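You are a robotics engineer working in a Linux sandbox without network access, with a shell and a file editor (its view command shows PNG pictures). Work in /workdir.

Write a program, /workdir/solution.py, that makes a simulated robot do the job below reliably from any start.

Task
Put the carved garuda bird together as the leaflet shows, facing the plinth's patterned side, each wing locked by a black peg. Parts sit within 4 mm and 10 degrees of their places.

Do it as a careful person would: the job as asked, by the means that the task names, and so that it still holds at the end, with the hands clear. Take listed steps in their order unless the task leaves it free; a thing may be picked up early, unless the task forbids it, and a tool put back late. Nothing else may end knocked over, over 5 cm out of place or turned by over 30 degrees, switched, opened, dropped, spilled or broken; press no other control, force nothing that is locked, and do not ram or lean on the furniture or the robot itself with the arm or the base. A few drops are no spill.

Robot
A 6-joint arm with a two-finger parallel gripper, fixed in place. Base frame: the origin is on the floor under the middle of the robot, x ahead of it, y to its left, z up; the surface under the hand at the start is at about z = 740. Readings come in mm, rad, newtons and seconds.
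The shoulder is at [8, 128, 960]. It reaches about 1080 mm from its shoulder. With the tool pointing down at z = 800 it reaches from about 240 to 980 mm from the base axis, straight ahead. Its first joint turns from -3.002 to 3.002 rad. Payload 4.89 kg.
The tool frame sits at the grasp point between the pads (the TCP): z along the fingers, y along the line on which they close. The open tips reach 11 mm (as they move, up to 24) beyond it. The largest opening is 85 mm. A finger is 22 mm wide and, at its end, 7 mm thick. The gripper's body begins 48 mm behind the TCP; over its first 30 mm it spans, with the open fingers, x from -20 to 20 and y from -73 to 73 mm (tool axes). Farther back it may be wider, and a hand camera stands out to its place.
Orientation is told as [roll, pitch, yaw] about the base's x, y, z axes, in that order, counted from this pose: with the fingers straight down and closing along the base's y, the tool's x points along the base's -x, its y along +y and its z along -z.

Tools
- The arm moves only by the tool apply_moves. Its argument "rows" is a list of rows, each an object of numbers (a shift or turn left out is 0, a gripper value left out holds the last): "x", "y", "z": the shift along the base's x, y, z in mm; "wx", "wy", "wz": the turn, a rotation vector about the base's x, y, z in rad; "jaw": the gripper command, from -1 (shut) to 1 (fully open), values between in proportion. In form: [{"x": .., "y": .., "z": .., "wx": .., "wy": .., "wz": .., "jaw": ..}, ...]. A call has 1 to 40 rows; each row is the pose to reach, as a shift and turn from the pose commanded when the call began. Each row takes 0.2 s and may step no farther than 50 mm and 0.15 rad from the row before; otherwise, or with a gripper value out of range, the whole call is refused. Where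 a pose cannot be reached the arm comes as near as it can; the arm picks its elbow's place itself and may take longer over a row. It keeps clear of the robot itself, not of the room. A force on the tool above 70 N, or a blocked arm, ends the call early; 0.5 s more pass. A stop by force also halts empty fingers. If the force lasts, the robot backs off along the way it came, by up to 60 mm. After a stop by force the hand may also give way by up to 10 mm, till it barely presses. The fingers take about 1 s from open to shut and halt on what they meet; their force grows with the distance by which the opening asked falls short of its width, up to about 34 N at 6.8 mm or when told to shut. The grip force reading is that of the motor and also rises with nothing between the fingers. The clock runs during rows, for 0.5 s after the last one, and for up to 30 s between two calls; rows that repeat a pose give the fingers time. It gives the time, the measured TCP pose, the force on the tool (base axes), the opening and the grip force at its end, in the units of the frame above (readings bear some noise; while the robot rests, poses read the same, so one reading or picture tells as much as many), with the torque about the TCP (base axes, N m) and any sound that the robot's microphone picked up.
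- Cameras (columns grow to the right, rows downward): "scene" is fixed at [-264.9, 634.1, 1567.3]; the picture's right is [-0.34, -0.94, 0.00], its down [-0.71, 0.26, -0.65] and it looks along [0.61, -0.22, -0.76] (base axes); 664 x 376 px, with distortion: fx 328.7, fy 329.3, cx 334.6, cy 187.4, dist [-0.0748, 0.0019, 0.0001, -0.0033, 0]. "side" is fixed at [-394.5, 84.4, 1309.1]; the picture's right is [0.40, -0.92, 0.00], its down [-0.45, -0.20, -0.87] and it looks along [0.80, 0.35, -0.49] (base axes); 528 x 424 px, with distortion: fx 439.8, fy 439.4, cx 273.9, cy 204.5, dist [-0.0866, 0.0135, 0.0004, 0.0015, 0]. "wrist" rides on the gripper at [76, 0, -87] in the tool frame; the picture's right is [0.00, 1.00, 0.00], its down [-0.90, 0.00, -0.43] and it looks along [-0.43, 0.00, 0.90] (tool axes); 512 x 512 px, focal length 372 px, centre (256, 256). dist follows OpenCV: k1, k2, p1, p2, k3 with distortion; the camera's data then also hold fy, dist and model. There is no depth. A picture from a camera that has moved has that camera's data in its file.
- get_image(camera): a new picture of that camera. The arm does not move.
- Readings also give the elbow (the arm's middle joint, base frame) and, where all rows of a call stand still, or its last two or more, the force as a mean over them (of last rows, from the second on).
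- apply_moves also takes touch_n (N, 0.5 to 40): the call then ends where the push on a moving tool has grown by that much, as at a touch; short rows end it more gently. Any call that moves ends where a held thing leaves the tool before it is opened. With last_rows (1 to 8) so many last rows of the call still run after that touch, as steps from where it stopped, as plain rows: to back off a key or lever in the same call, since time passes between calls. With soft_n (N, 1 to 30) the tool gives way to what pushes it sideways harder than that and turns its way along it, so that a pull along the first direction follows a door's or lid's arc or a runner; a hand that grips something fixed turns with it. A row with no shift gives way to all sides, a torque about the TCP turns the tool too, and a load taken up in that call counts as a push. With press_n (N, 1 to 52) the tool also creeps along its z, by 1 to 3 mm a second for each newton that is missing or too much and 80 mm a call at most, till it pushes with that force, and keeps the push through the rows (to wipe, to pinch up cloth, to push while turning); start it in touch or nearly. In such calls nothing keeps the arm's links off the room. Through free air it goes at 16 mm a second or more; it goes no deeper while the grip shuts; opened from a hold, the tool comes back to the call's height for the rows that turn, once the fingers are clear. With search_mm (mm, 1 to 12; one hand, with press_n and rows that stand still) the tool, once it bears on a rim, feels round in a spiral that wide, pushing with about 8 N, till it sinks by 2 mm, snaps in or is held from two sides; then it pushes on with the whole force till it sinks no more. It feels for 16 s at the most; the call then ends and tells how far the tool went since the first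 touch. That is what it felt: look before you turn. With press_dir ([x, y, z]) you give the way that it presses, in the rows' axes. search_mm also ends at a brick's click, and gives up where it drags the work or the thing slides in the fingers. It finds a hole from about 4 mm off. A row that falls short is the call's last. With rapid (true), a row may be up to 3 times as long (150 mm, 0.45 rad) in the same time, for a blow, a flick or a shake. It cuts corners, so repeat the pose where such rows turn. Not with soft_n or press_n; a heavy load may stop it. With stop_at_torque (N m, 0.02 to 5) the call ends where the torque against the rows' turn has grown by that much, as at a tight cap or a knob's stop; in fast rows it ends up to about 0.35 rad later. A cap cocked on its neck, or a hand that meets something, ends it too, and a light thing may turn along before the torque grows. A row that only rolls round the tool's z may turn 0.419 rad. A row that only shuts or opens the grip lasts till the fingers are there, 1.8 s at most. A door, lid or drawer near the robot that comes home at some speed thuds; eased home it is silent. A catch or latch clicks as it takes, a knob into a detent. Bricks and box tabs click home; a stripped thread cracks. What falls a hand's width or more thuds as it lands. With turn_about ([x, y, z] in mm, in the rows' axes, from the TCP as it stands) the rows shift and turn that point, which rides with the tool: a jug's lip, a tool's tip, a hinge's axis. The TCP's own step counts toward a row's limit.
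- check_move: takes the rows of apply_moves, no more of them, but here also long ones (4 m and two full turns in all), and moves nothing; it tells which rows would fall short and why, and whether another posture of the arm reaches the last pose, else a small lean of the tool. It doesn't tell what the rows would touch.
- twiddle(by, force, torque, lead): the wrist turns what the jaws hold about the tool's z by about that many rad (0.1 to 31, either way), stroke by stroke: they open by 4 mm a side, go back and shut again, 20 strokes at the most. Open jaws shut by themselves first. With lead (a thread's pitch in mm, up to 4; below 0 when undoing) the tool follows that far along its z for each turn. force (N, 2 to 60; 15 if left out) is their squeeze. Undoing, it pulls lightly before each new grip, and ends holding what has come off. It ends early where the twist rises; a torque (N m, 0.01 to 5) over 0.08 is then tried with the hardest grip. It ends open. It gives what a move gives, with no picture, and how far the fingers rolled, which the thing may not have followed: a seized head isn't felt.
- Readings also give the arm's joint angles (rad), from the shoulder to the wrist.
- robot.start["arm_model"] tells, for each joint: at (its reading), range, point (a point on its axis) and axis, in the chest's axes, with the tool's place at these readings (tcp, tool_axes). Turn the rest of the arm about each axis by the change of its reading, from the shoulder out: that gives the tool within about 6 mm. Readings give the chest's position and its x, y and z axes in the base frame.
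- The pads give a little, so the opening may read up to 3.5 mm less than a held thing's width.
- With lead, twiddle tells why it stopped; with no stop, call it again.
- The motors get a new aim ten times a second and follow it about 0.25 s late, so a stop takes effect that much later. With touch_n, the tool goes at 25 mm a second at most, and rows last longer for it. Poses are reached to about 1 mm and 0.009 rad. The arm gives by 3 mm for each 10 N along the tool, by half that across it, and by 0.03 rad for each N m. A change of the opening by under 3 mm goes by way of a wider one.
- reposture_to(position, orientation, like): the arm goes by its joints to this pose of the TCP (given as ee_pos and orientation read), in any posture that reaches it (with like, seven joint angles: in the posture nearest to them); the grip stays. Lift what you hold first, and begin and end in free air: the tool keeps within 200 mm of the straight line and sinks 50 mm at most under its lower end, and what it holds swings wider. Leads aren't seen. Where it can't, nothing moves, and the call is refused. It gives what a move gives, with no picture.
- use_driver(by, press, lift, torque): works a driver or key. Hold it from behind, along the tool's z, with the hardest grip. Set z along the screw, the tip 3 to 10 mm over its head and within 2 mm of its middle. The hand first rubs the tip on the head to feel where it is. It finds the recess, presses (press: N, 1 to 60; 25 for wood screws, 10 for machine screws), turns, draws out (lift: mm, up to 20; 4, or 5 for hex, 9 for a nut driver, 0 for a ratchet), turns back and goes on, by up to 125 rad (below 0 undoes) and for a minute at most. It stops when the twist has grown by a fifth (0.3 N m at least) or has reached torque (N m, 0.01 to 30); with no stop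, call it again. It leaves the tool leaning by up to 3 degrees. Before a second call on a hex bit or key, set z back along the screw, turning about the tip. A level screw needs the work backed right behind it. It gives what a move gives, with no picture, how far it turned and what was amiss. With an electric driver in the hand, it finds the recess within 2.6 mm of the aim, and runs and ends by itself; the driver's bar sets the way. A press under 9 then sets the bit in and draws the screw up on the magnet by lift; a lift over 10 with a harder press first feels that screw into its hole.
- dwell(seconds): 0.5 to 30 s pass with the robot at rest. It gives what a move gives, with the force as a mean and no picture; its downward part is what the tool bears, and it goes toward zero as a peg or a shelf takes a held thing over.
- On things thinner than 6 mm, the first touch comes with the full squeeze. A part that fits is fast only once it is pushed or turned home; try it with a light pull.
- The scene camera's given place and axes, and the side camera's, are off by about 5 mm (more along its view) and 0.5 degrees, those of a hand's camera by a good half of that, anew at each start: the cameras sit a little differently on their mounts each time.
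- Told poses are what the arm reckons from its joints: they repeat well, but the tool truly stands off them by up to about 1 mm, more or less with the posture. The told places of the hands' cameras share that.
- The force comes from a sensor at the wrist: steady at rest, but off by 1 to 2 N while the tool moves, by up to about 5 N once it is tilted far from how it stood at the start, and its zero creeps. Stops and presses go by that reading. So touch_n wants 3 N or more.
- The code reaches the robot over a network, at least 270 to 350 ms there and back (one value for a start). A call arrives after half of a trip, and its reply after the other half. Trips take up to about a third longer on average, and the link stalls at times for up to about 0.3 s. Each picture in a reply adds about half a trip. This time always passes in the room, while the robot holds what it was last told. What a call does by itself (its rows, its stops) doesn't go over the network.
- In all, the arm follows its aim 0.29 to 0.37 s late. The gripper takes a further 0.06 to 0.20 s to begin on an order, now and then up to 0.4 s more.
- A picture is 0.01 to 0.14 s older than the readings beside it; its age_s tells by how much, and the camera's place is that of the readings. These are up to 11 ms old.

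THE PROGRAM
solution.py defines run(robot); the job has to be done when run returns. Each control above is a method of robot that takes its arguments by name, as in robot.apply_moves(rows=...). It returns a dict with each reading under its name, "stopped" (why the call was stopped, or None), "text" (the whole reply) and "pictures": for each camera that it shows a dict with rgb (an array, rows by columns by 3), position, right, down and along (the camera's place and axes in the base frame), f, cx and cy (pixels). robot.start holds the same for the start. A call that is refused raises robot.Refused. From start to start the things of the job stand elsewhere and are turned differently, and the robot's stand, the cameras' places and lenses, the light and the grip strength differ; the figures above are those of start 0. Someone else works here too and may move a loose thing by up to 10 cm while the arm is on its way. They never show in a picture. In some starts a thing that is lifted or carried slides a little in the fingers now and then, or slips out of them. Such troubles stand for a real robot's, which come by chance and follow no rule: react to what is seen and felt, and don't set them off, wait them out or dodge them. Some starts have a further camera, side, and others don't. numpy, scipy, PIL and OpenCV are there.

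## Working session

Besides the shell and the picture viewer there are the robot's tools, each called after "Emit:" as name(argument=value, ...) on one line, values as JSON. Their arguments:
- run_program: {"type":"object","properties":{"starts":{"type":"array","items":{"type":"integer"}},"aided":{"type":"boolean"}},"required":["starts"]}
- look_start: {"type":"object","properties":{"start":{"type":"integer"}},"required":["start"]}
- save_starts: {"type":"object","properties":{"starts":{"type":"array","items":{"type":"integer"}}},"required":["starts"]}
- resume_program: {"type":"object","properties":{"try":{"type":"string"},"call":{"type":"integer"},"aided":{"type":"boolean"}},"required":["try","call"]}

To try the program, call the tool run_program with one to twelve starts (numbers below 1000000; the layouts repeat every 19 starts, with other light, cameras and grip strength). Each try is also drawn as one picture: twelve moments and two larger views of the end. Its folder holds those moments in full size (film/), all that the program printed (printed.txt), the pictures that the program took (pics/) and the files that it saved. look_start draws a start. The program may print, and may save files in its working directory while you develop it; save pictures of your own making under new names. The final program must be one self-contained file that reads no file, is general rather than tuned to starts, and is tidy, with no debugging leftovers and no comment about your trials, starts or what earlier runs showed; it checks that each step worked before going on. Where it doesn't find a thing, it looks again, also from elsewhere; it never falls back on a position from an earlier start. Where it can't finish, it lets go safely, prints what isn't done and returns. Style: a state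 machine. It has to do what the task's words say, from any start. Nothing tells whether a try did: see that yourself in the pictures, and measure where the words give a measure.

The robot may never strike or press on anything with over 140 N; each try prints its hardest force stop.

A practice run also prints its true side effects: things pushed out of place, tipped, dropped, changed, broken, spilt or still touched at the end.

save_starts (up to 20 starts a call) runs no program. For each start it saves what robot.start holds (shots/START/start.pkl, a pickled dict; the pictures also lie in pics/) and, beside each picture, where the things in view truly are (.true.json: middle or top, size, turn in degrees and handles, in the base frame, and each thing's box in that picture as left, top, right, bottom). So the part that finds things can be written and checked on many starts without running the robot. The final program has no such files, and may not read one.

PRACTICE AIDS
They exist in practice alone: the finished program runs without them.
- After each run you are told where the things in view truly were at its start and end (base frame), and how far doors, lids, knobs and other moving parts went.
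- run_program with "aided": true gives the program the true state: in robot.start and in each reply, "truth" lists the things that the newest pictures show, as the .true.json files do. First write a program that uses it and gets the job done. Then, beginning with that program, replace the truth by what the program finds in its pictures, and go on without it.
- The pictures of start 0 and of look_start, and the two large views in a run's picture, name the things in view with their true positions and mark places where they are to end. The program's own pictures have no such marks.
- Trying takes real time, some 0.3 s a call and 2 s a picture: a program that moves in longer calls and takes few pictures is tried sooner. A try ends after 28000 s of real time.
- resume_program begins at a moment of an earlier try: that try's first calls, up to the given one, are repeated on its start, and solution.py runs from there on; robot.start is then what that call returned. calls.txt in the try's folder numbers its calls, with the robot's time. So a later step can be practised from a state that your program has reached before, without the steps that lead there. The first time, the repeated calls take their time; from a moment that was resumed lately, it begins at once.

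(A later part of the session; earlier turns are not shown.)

View /workdir/tmp/p1.png

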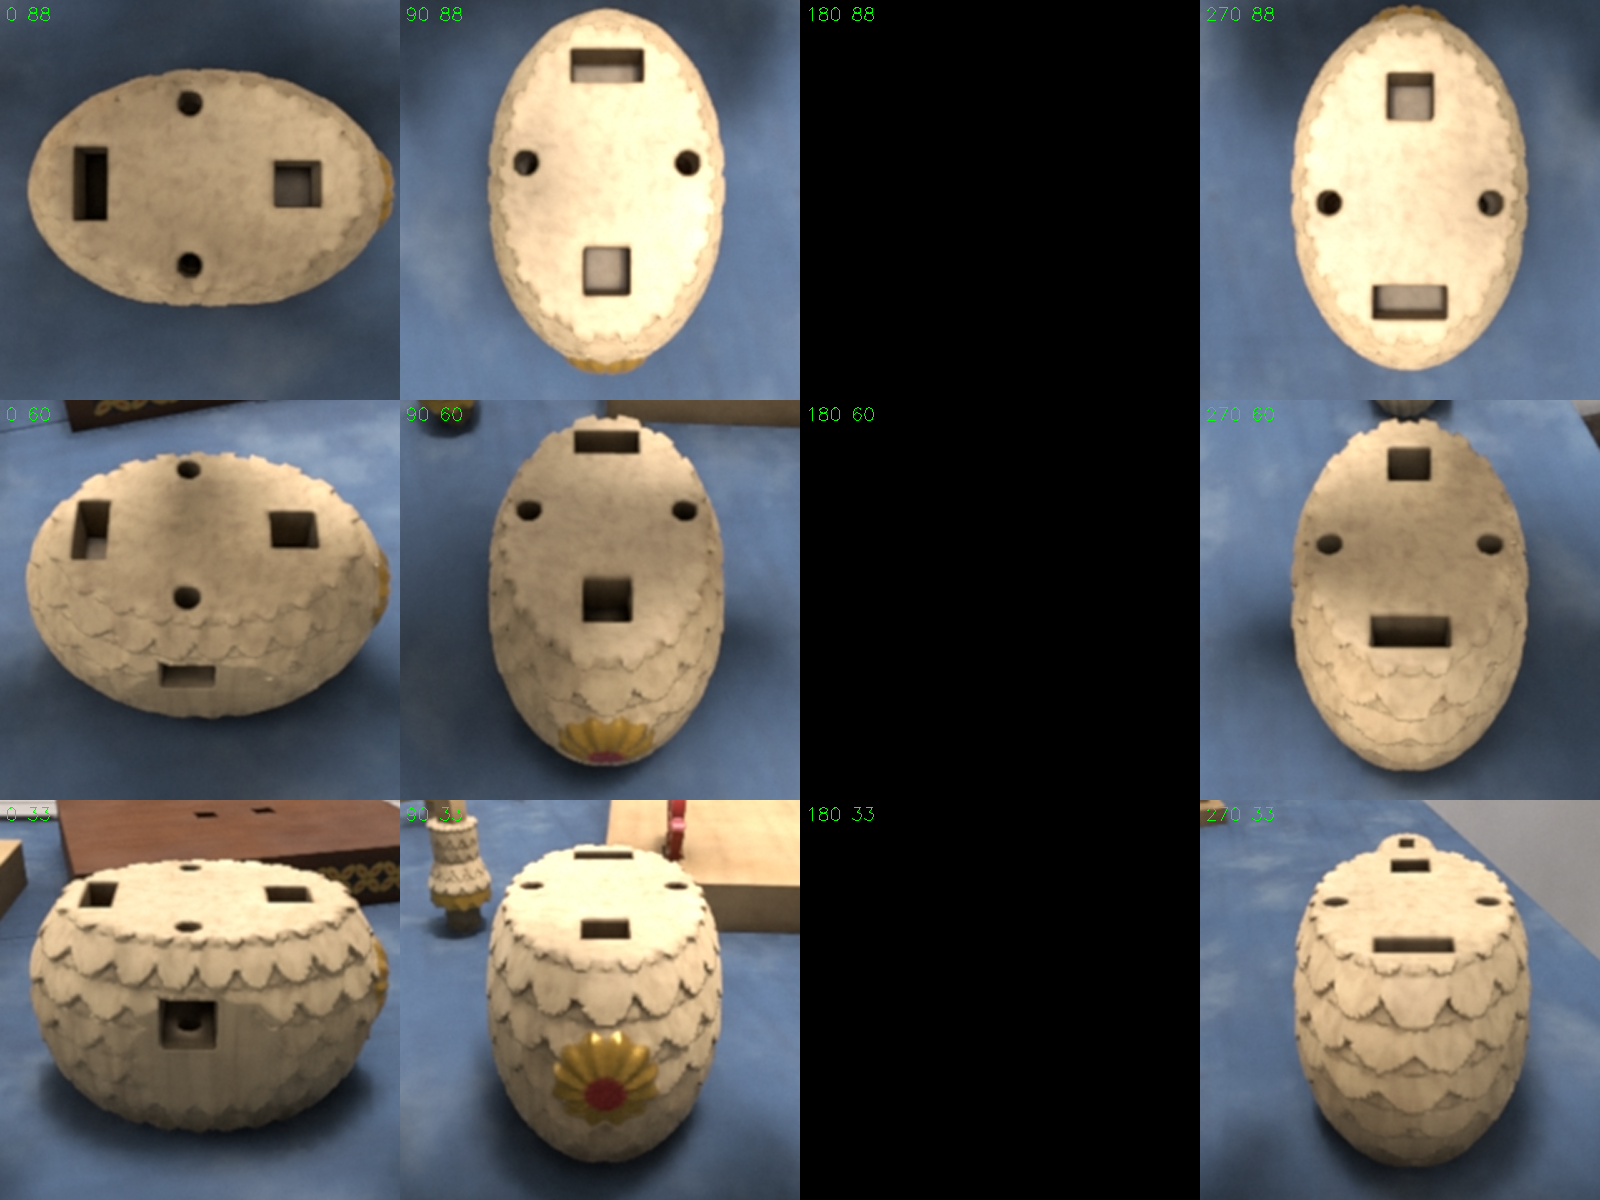

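View /workdir/tmp/p2.png

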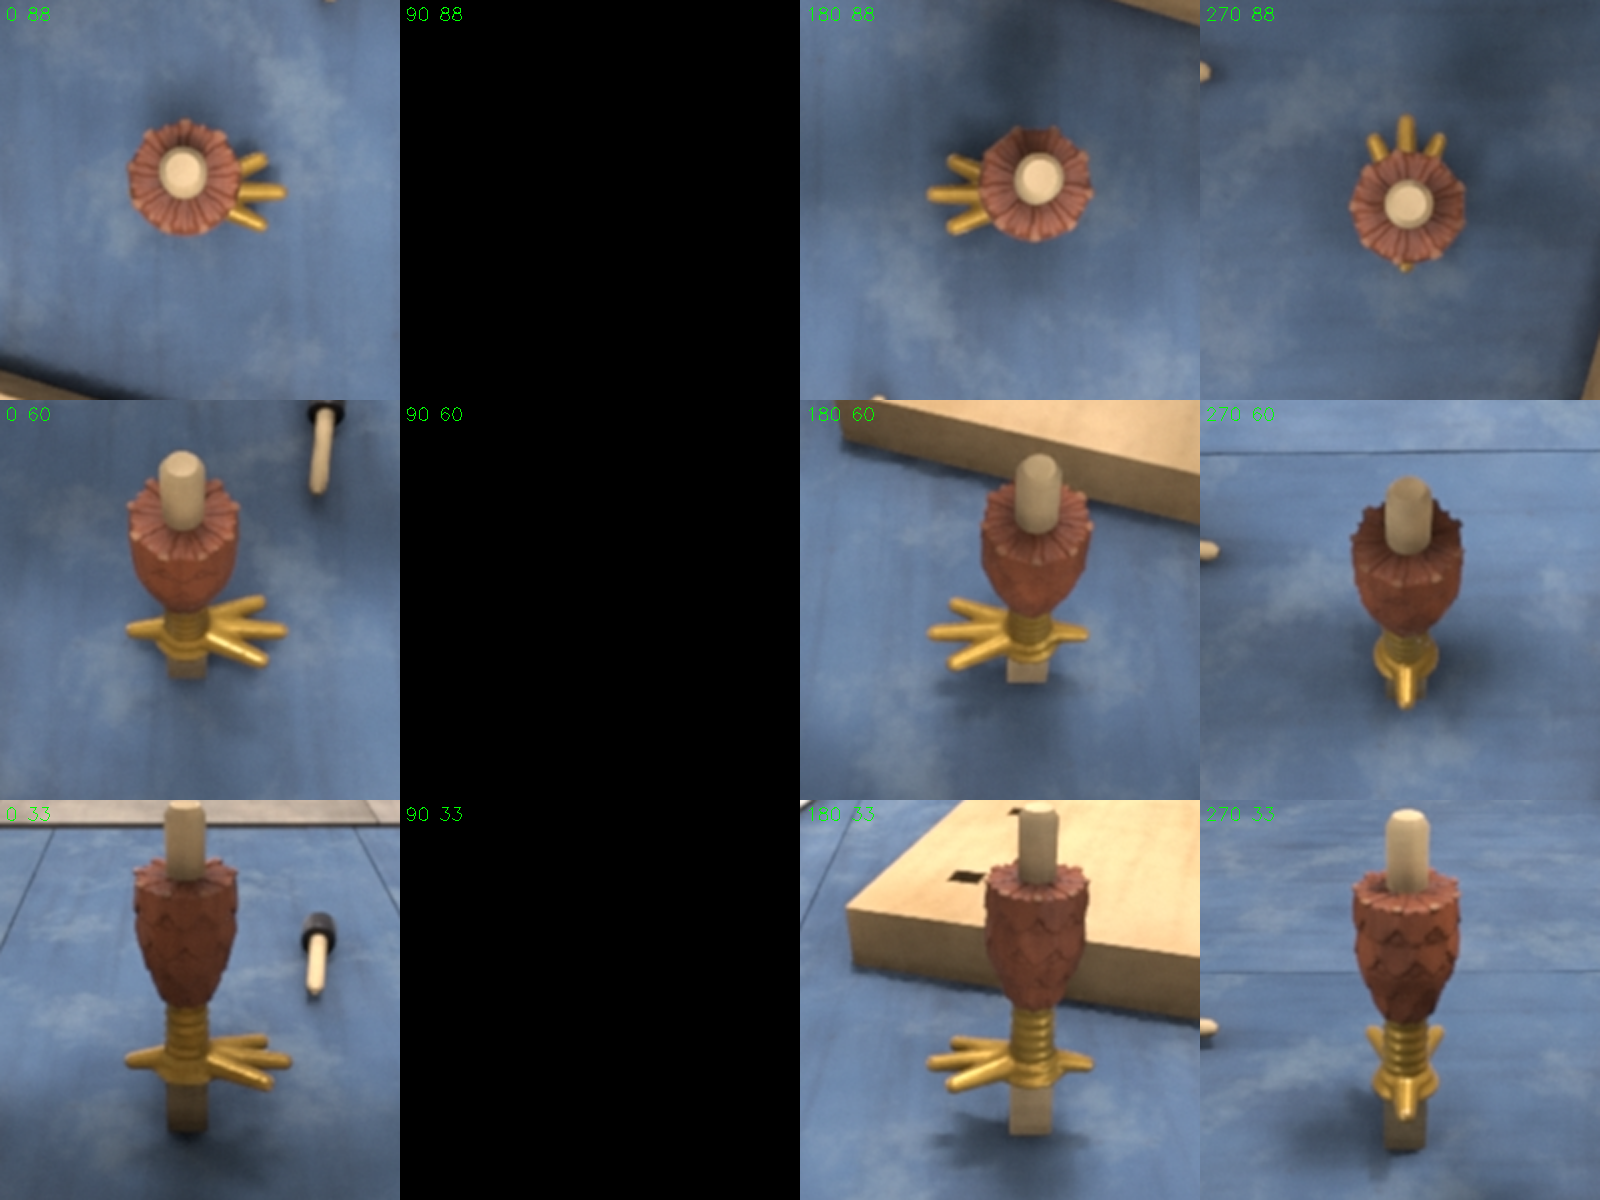

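View /workdir/tmp/p6.png

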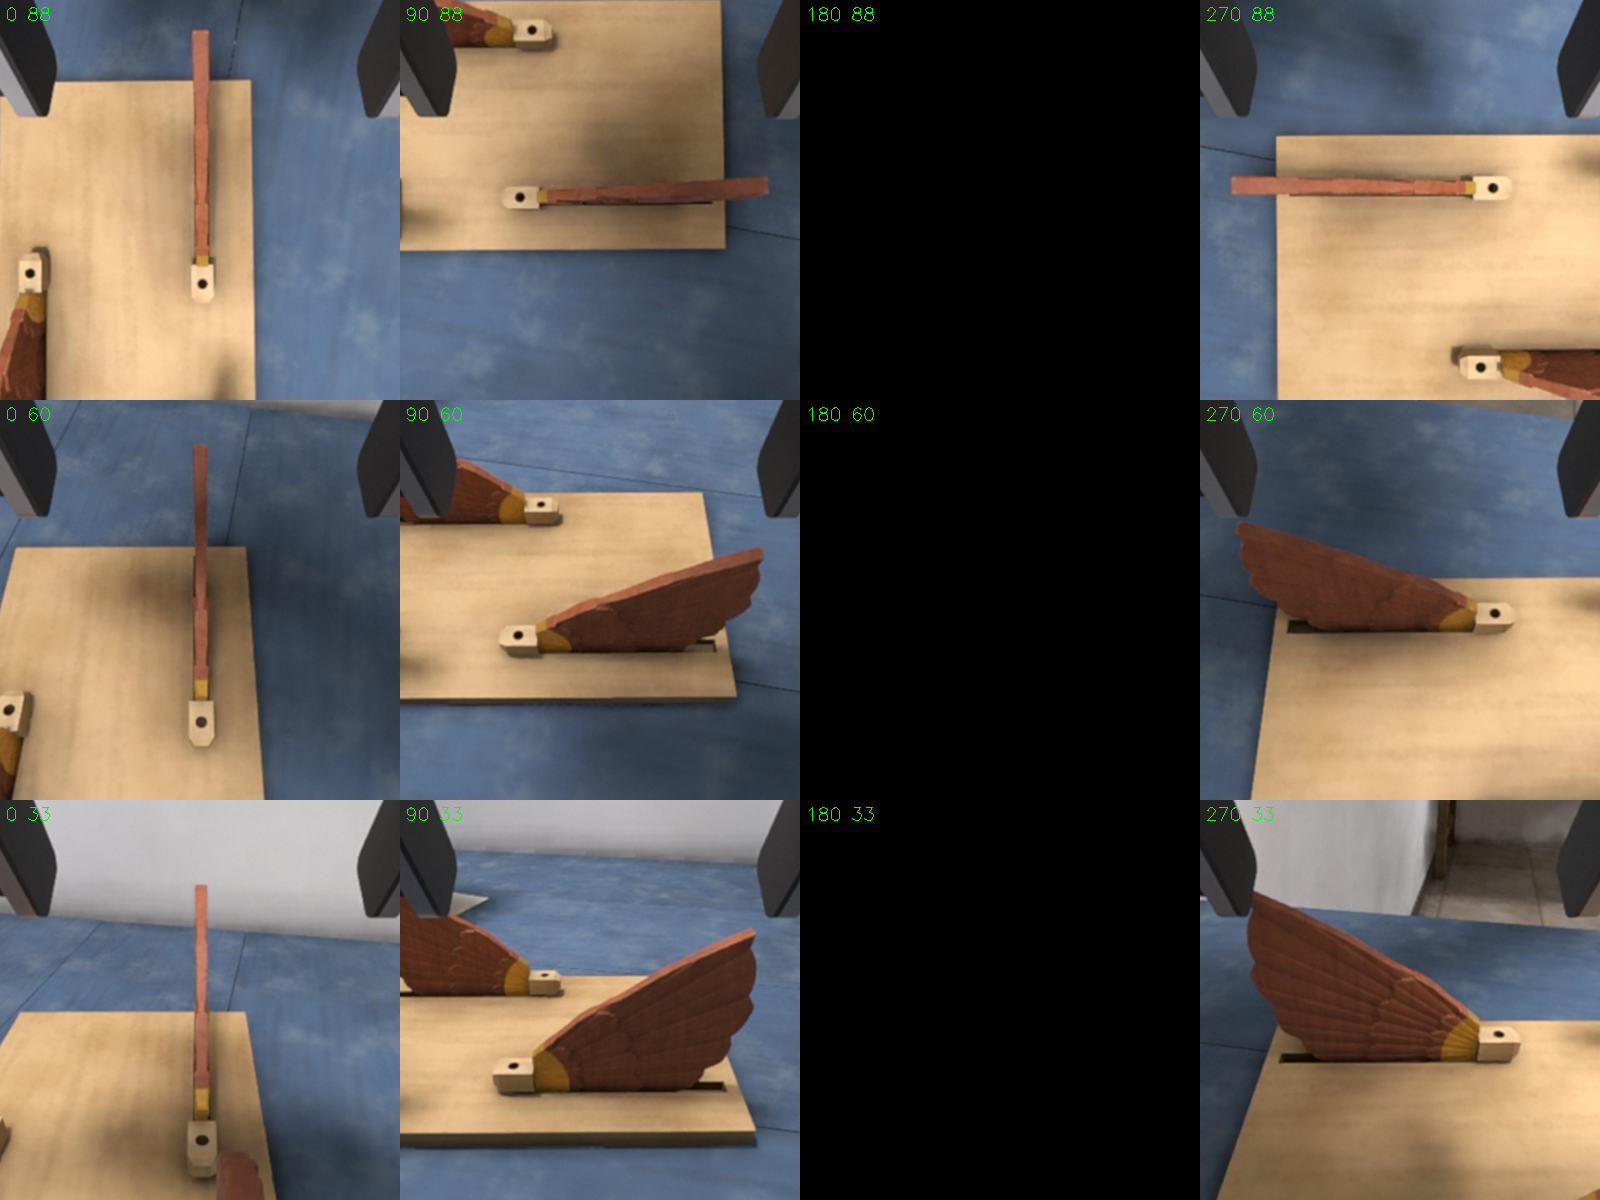

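View /workdir/tmp/p9.png

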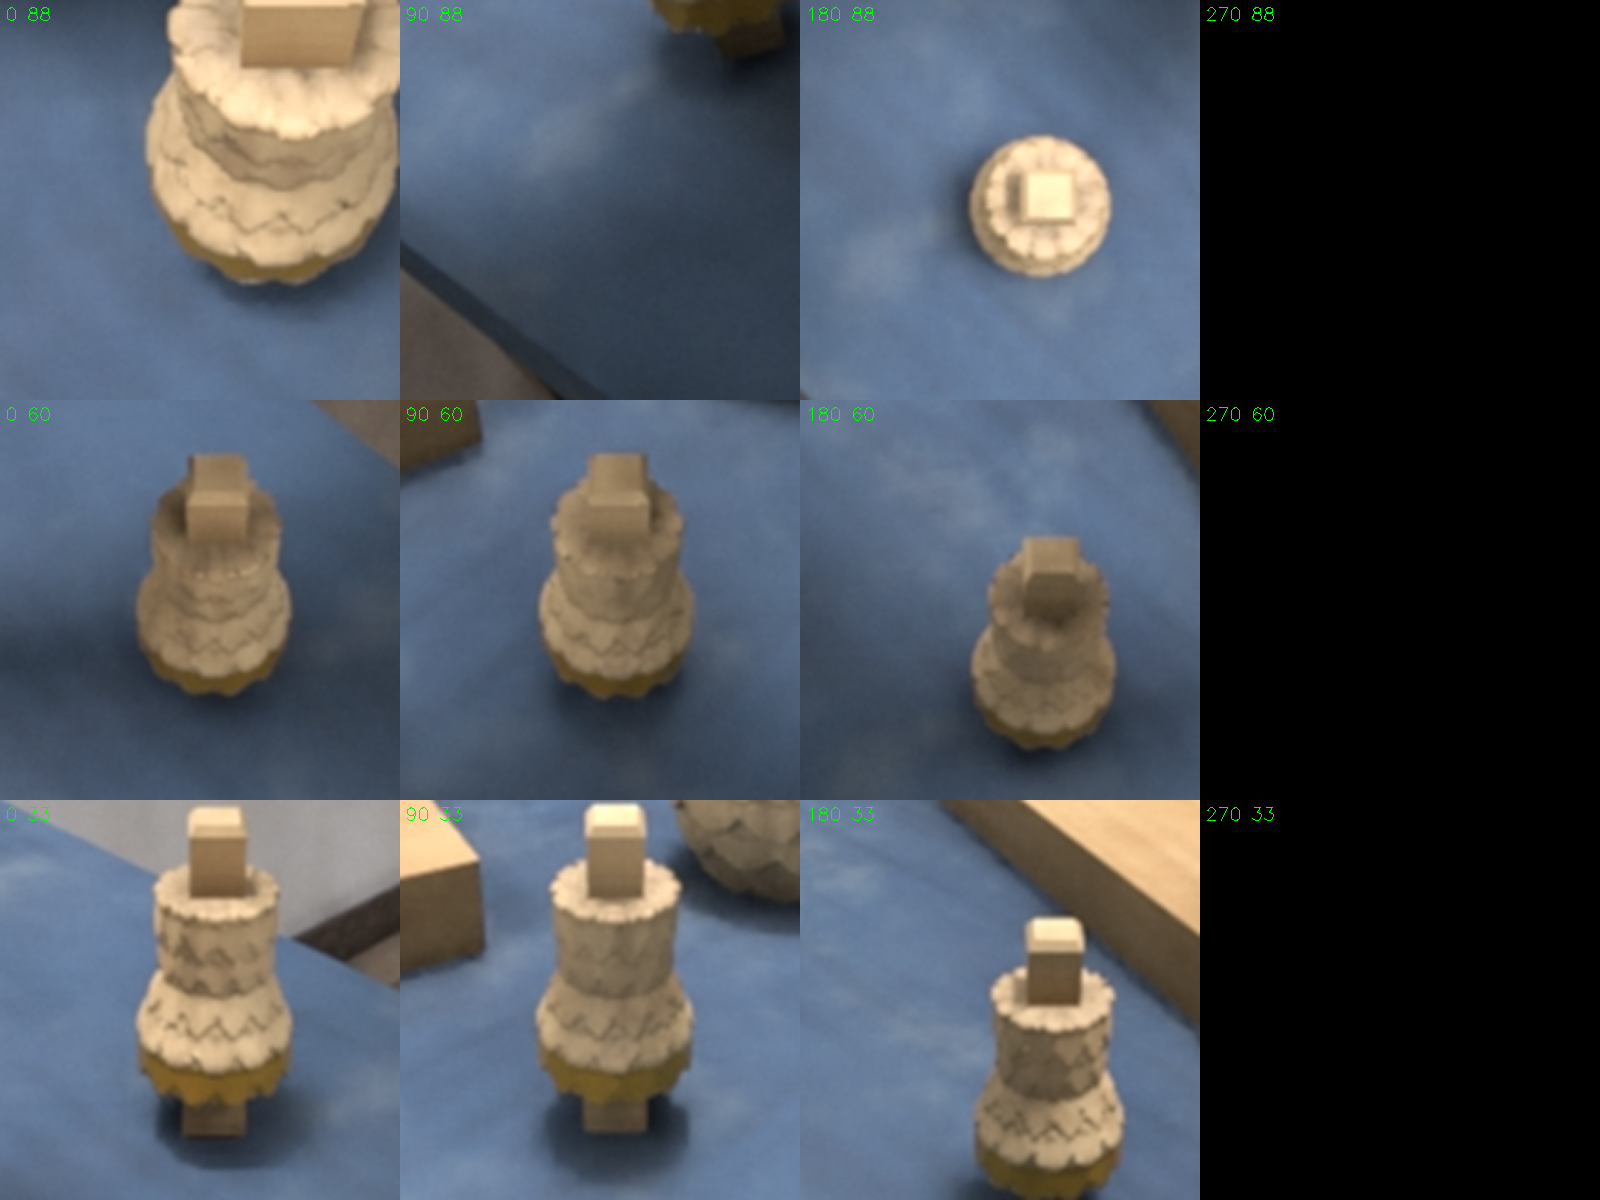

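View /workdir/tmp/p10.png

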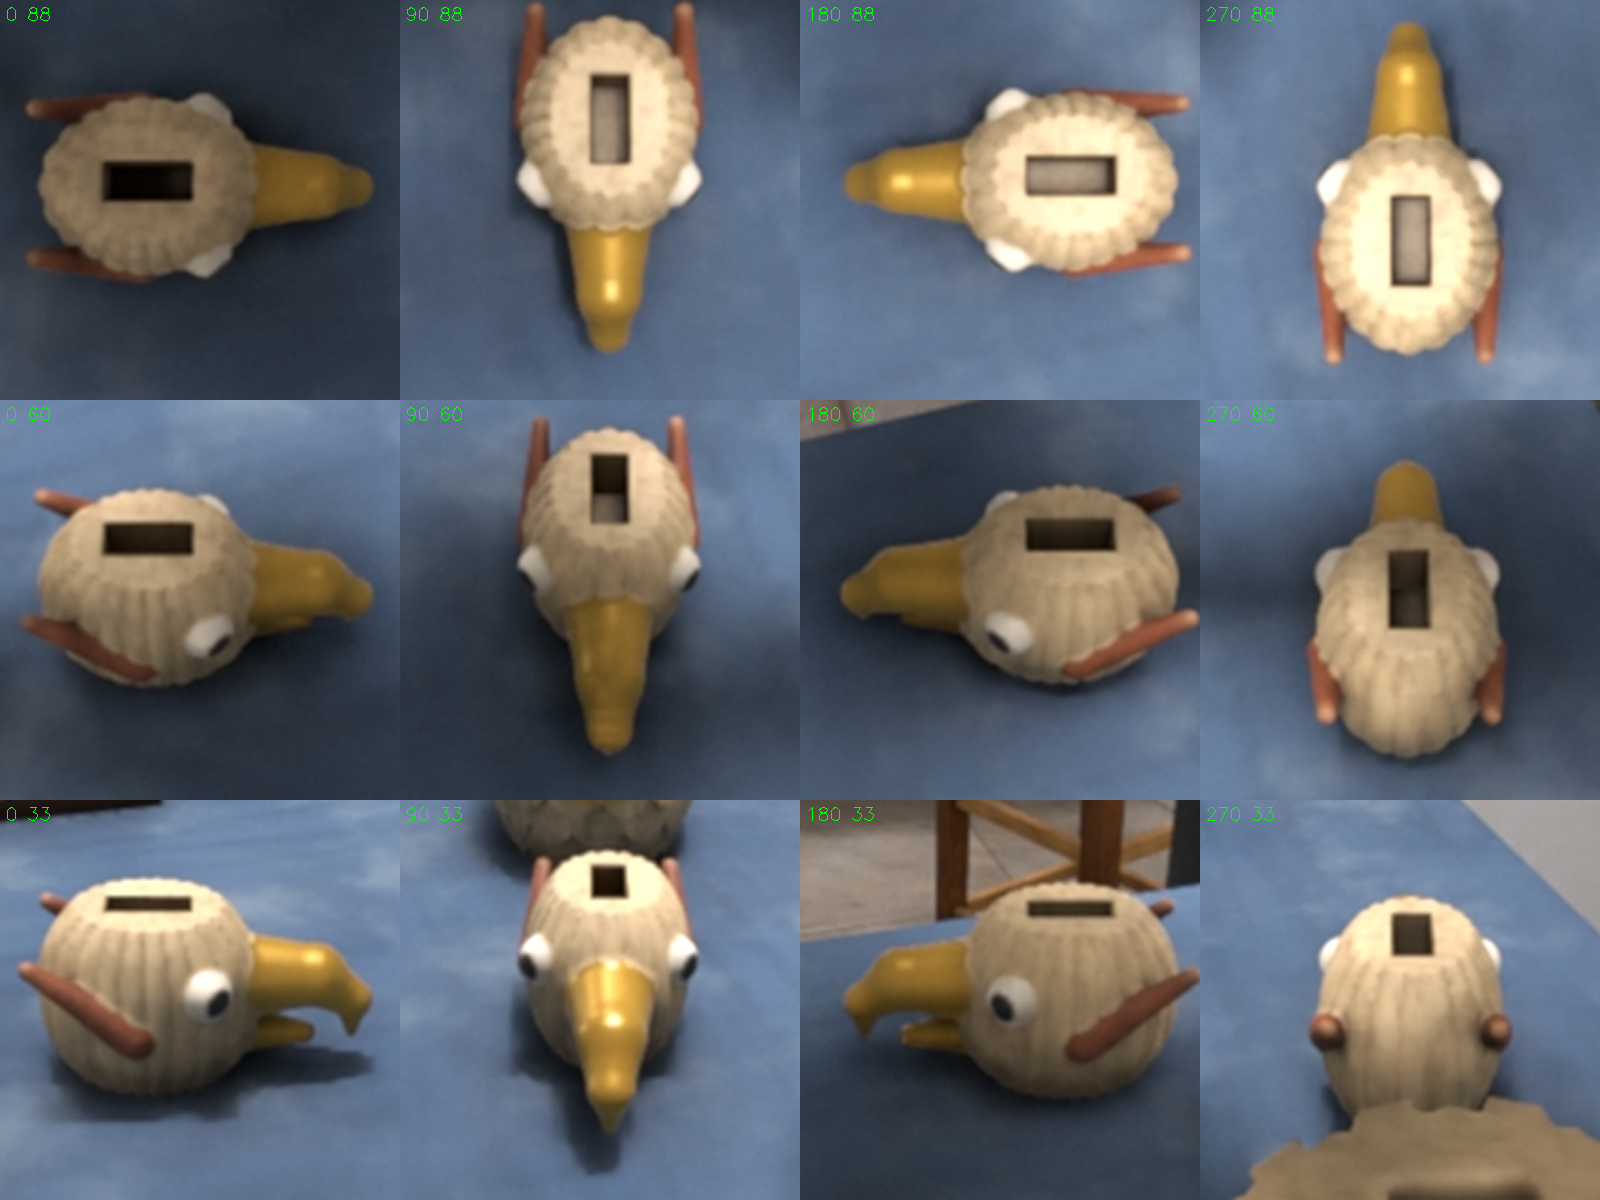

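View /workdir/tmp/p7.png

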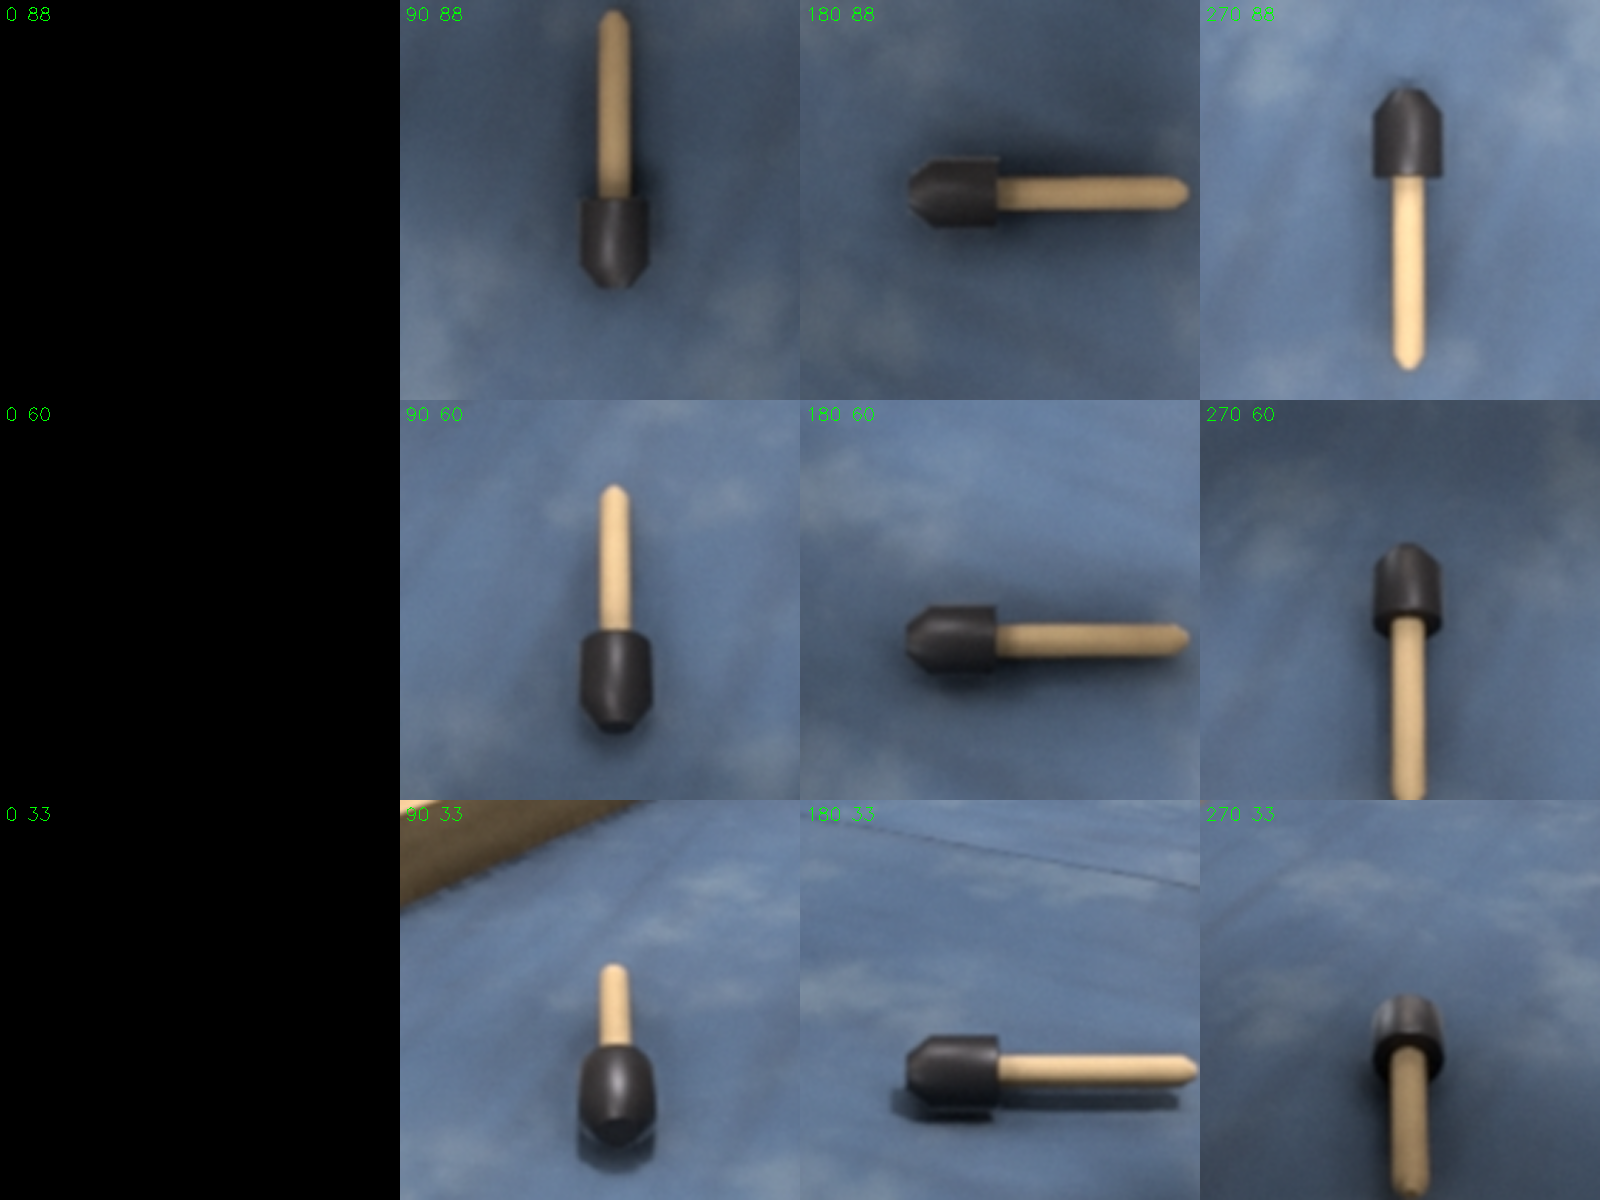

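View /workdir/tmp/p11.png

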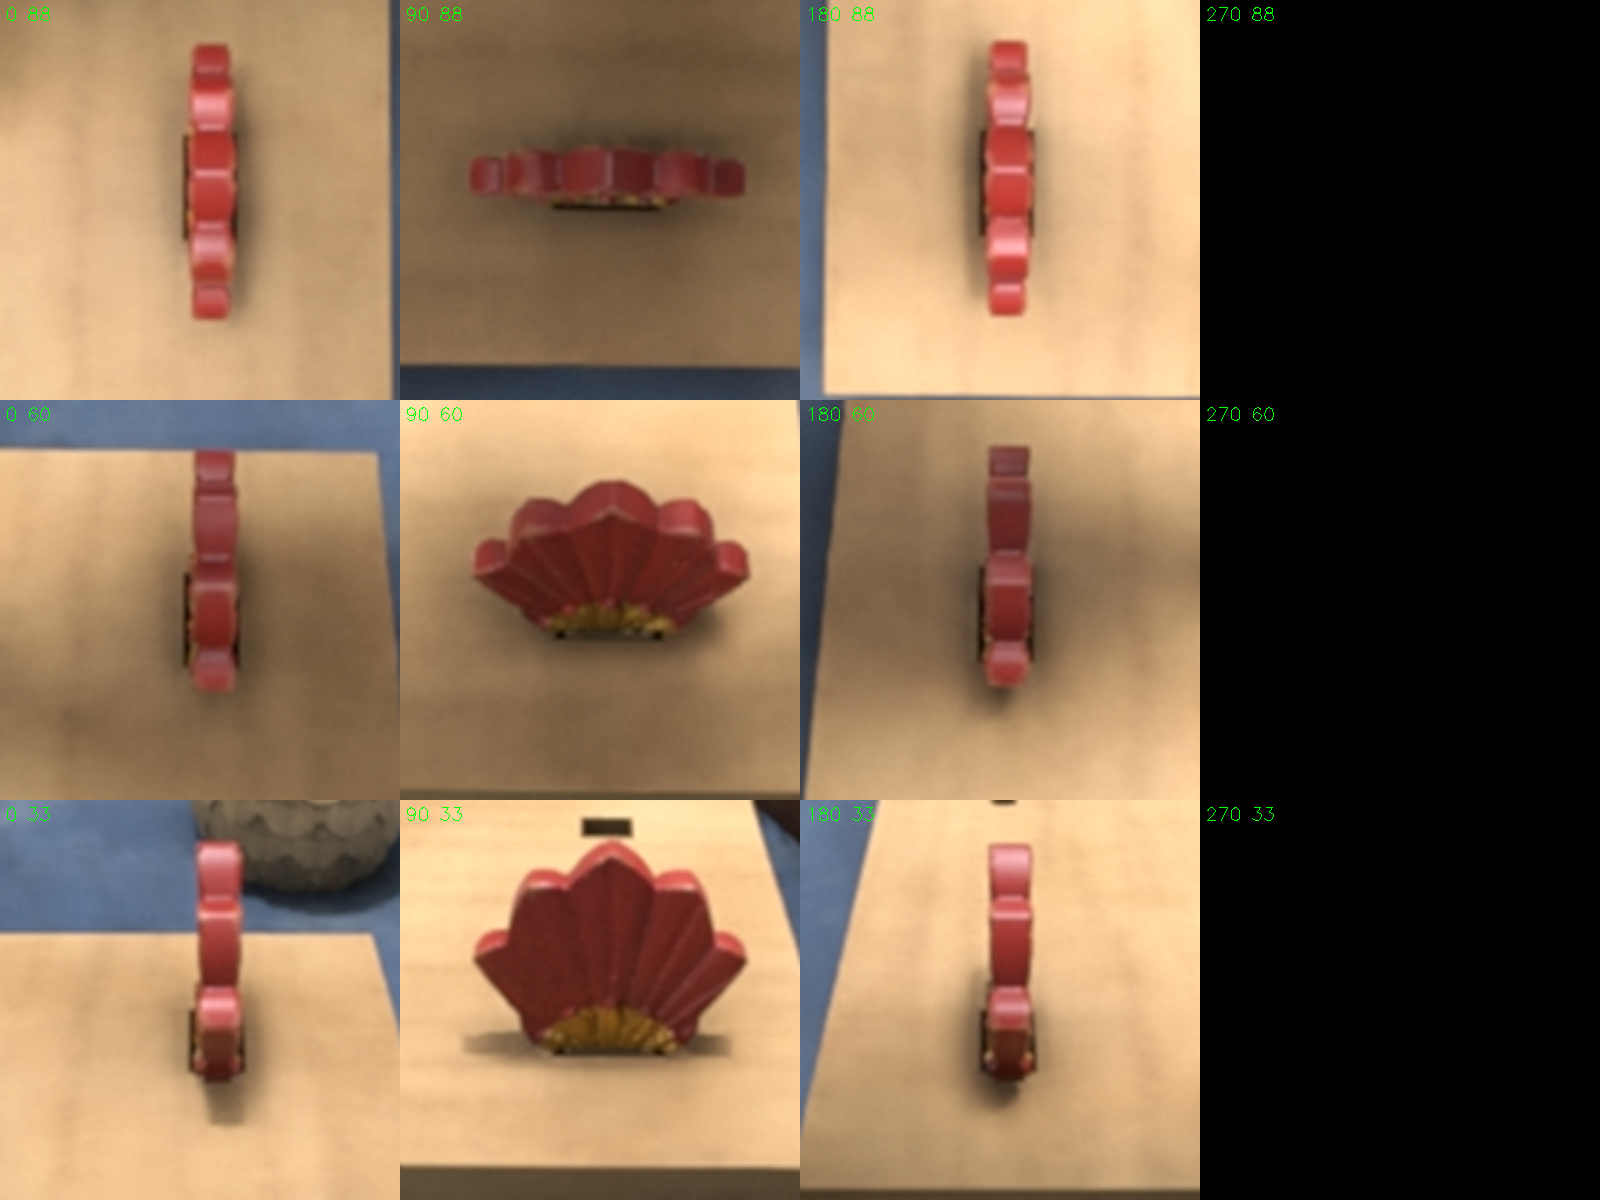

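View /workdir/tmp/p8.png

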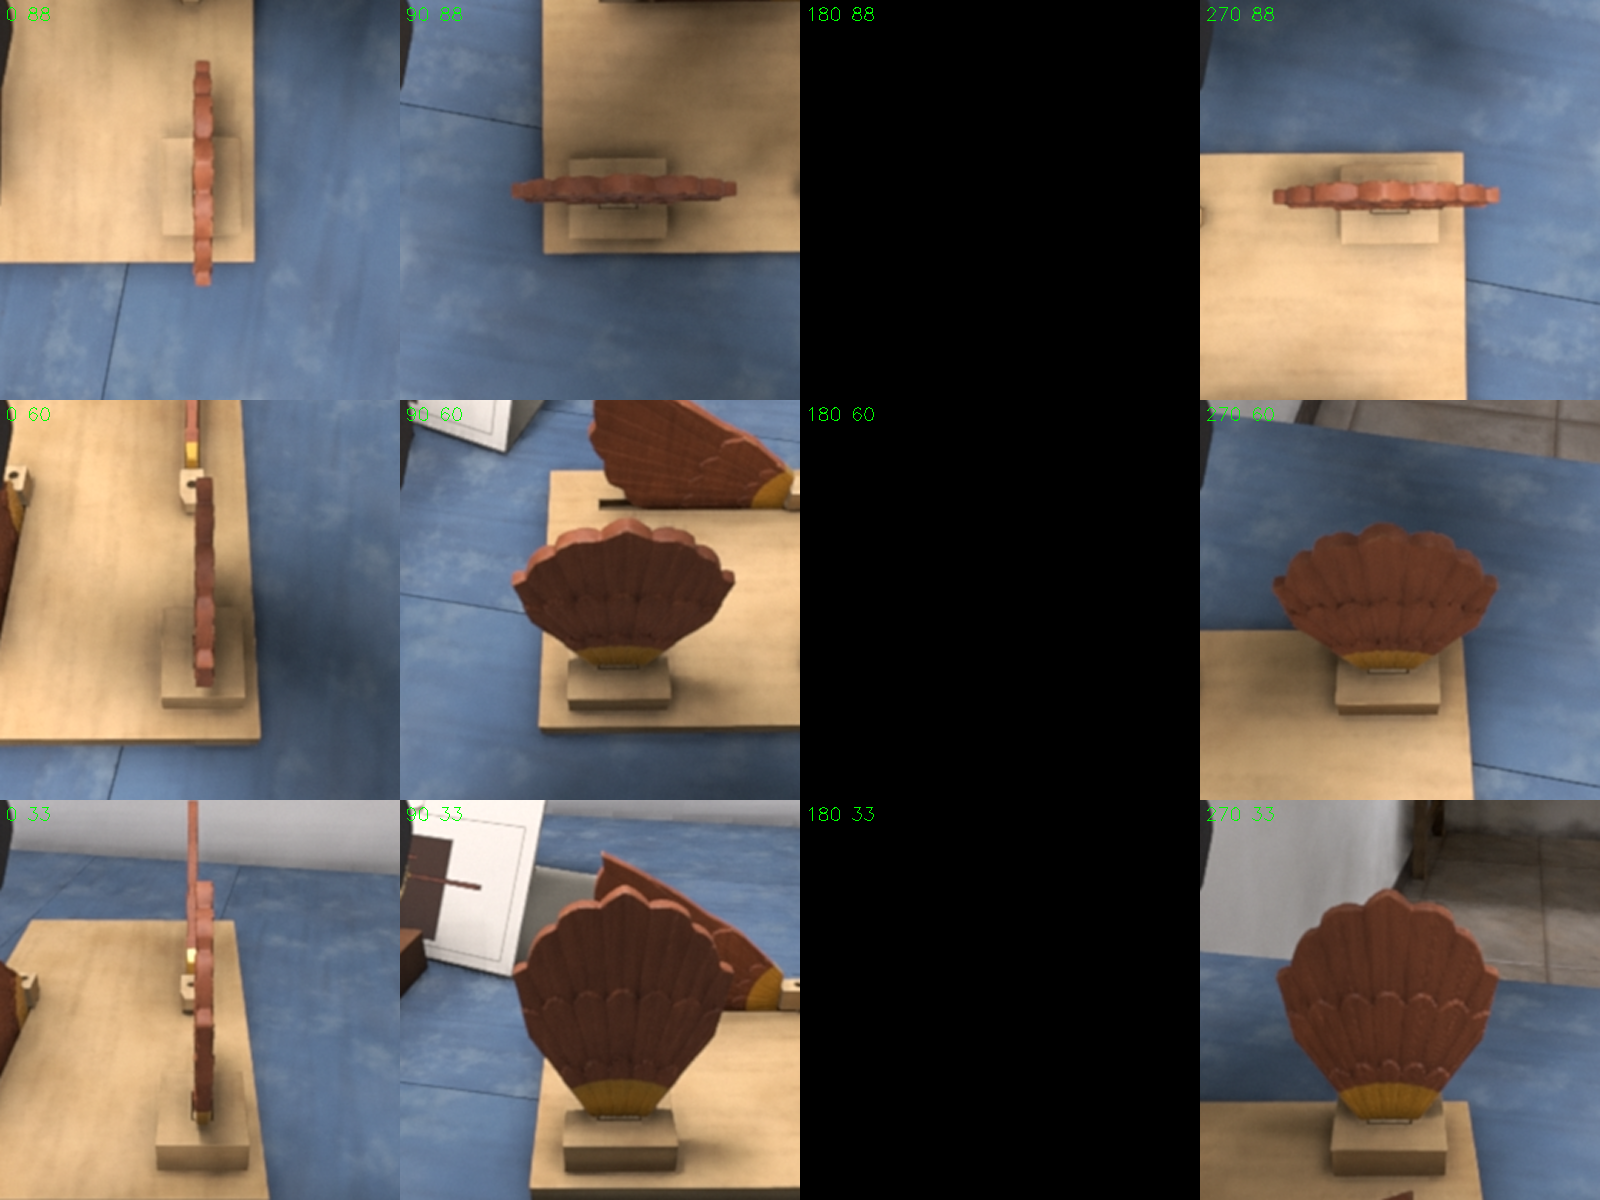

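View /workdir/tmp/p0.png

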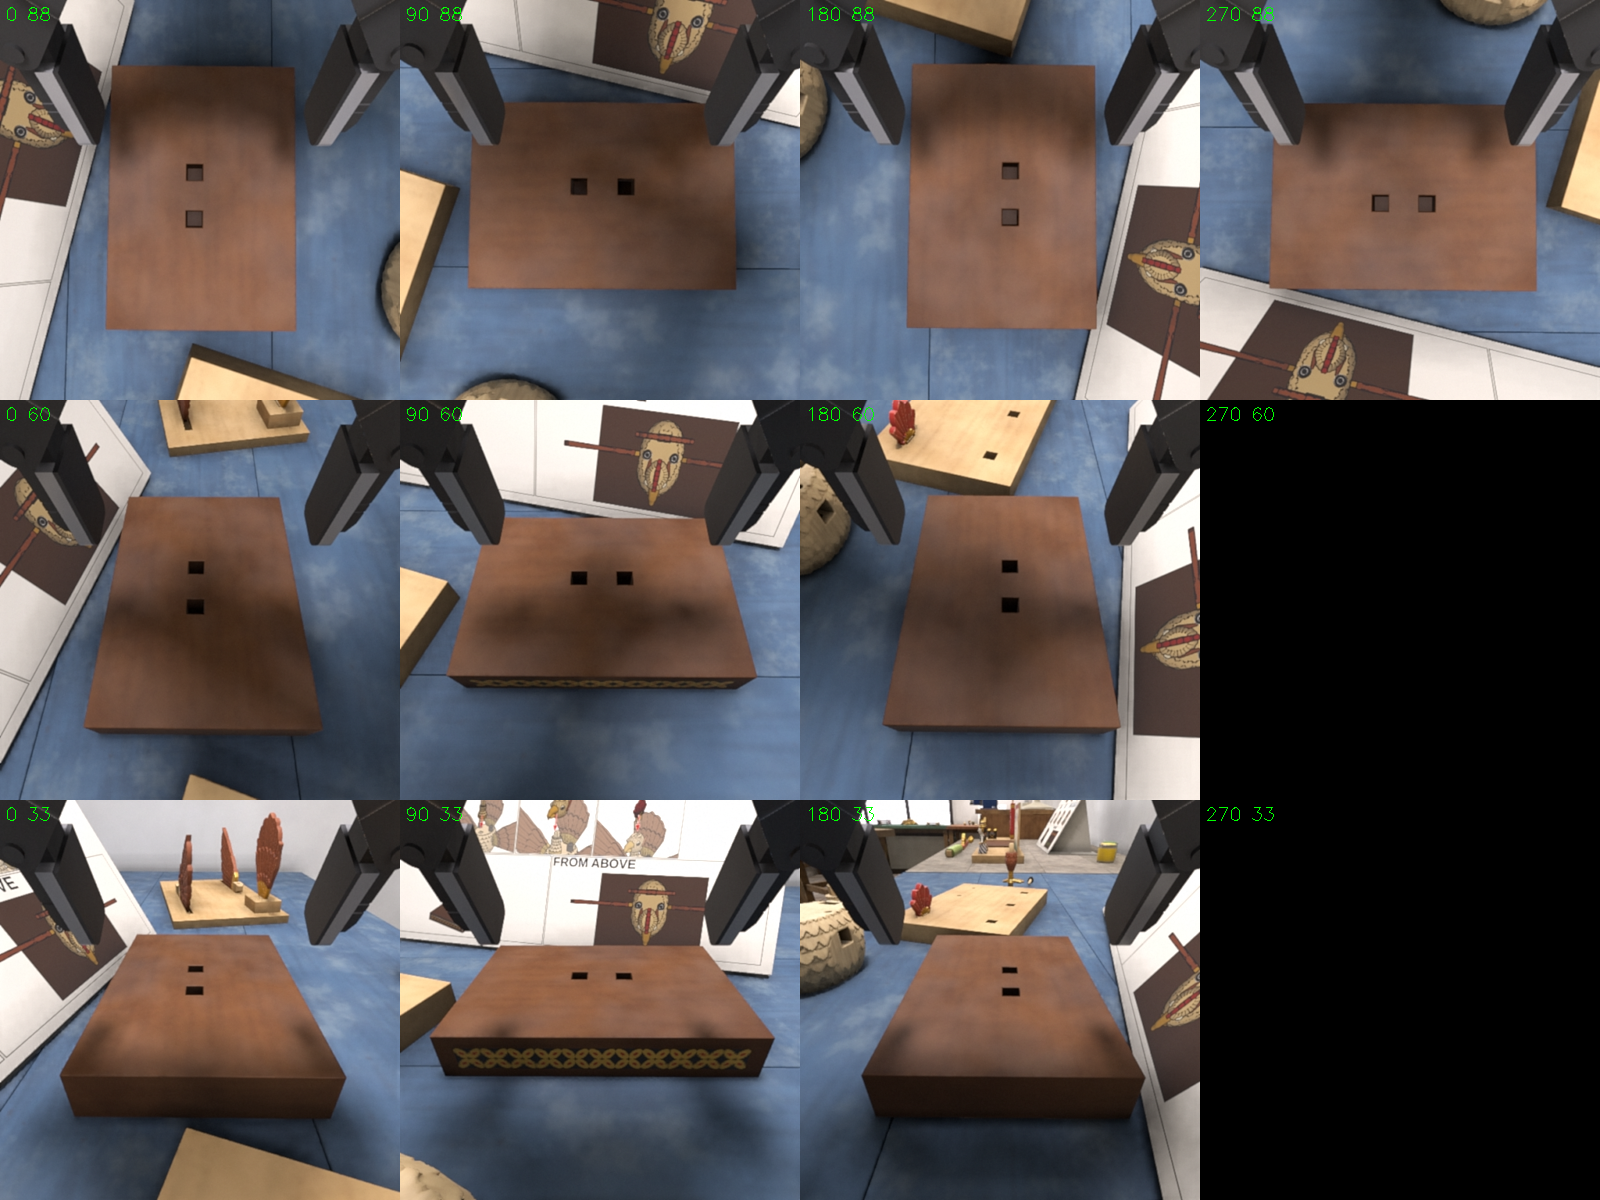

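```bash
cd /workdir; ls -l --time-style=full-iso runs/003_start4/solution.py runs/003_start4/film.png runs/003_start4/p0_0_88.pkl; grep -B3 -A1 STOP runs/003_start4/printed.txt | cut -c1-150; python3 -c "
import pickle,numpy as np
from scipy.spatial.transform import Rotation as Rot
np.set_printoptions(precision=2,suppress=True)
for s in (0,4,10):
    m=pickle.load(open(f'shots/{s}/start.pkl','rb'))['arm_model']
    P=np.array(m['point']);A=np.array(m['axis']);t=np.array(m['tcp']);R=np.array(m['tool_axes']).T
    for i in range(6,-1,-1):
        if i==2: continue
        Q=Rot.from_rotvec(-A[i]/np.linalg.norm(A[i])*m['at'][i]).as_matrix()
        P[i+1:]=(P[i+1:]-P[i])@Q.T+P[i];A[i+1:]=A[i+1:]@Q.T;t=Q@(t-P[i])+P[i];R=Q@R
    print(np.c_[P,A],t,R,m['range'])
"
```

```text
-rw-r--r-- 1 agent agent 1451117 1970-01-01 00:00:00.000000000 +0000 runs/003_start4/film.png
-rw-r--r-- 1 agent agent  791917 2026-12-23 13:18:46.739990115 +0000 runs/003_start4/p0_0_88.pkl
-rw-r--r-- 1 agent agent    3592 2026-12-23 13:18:38.645169623 +0000 runs/003_start4/solution.py
9 bird neck 2.2165681500327983 88 [-6.3 -1.2 16.5] [1.194, 0.192, 0.0, 2.225, 2.199, 1.913, -0.988]
9 bird neck 2.2165681500327983 60 [-6.2 -1.2 16.3] [0.846, -0.037, 0.0, 2.473, 2.45, 1.489, -1.37]
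9 bird neck 2.2165681500327983 33 [-7.  -1.  17.1] [0.408, -0.099, 0.0, 2.632, 2.386, 1.037, -1.852]
STOP stopped in row 5: the force on the tool passed its limit at 70 N (the readings are from after the stop); the commanded pose is now the measured o
9 bird neck 0.6457718232379017 88 [-13.3 -39.4 -31.6] [0.665, 0.195, 0.0, 2.374, 2.224, 1.353, -1.511]
9 bird neck 0.6457718232379017 60 [ 0.2  0.5 -0.9] [0.899, 0.028, 0.0, 2.51, 2.625, 1.581, 0.251]
9 bird neck 0.6457718232379017 33 [3.4 2.5 0.5] [1.026, 0.185, 0.0, 2.775, 3.426, 1.737, 0.337]
STOP stopped in row 5: the force on the tool passed its limit at 70 N (the readings are from after the stop); the commanded pose is now the measured o
9 bird neck -0.9250245035569946 88 [  4.2   2.9 -59.9] [0.724, 0.236, 0.0, 2.58, 2.831, 1.461, 1.651]
[[ 60.     0.     0.     0.     0.     1.  ]
 [ 60.03 137.99   0.    -0.     1.     0.  ]
 [ 60.03 137.99   0.     0.     0.     0.  ]
 [ 59.92   6.97 424.96  -0.     1.     0.  ]
 [ 59.82   6.97 816.98   0.    -1.    -0.  ]
 [ 59.82 133.97 816.98  -1.    -0.    -0.  ]
 [159.84 234.03 817.05  -0.     1.     0.  ]] [159.8  376.03 817.05] [[-1. -0. -0.]
 [-0. -0.  1.]
 [-0.  1.  0.]] [[-2.96706, 2.96706], [-1.65806, 1.95477], [0.0, 0.0], [0.03491, 2.86234], [-1.15192, 4.76475], [-2.96706, 2.96706], [-3.05433, 3.05433]]
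[[ 60.     0.     0.     0.     0.     1.  ]
 [ 60.04 137.99   0.     0.     1.     0.  ]
 [ 60.04 137.99   0.     0.     0.     0.  ]
 [ 60.     7.04 425.     0.     1.     0.  ]
 [ 60.03   6.96 817.    -0.    -1.    -0.  ]
 [ 60.02 133.97 817.    -1.     0.    -0.  ]
 [160.09 233.87 817.04   0.     1.    -0.  ]] [160.11 375.97 817.01] [[-1. -0.  0.]
 [ 0.  0.  1.]
 [-0.  1. -0.]] [[-2.96706, 2.96706], [-1.65806, 1.95477], [0.0, 0.0], [0.03491, 2.86234], [-1.15192, 4.76475], [-2.96706, 2.96706], [-3.05433, 3.05433]]
[[ 60.     0.     0.     0.     0.     1.  ]
 [ 60.01 137.95   0.     0.     1.     0.  ]
 [ 60.01 137.95   0.     0.     0.     0.  ]
 [ 60.01   7.06 424.98   0.     1.     0.  ]
 [ 60.03   7.03 816.93  -0.    -1.     0.  ]
 [ 60.08 134.05 816.93  -1.     0.     0.  ]
 [160.1  234.03 816.88   0.     1.     0.  ]] [160.14 376.13 816.89] [[-1.  0.  0.]
 [ 0. -0.  1.]
 [ 0.  1.  0.]] [[-2.96706, 2.96706], [-1.65806, 1.95477], [0.0, 0.0], [0.03491, 2.86234], [-1.15192, 4.76475], [-2.96706, 2.96706], [-3.05433, 3.05433]]
```

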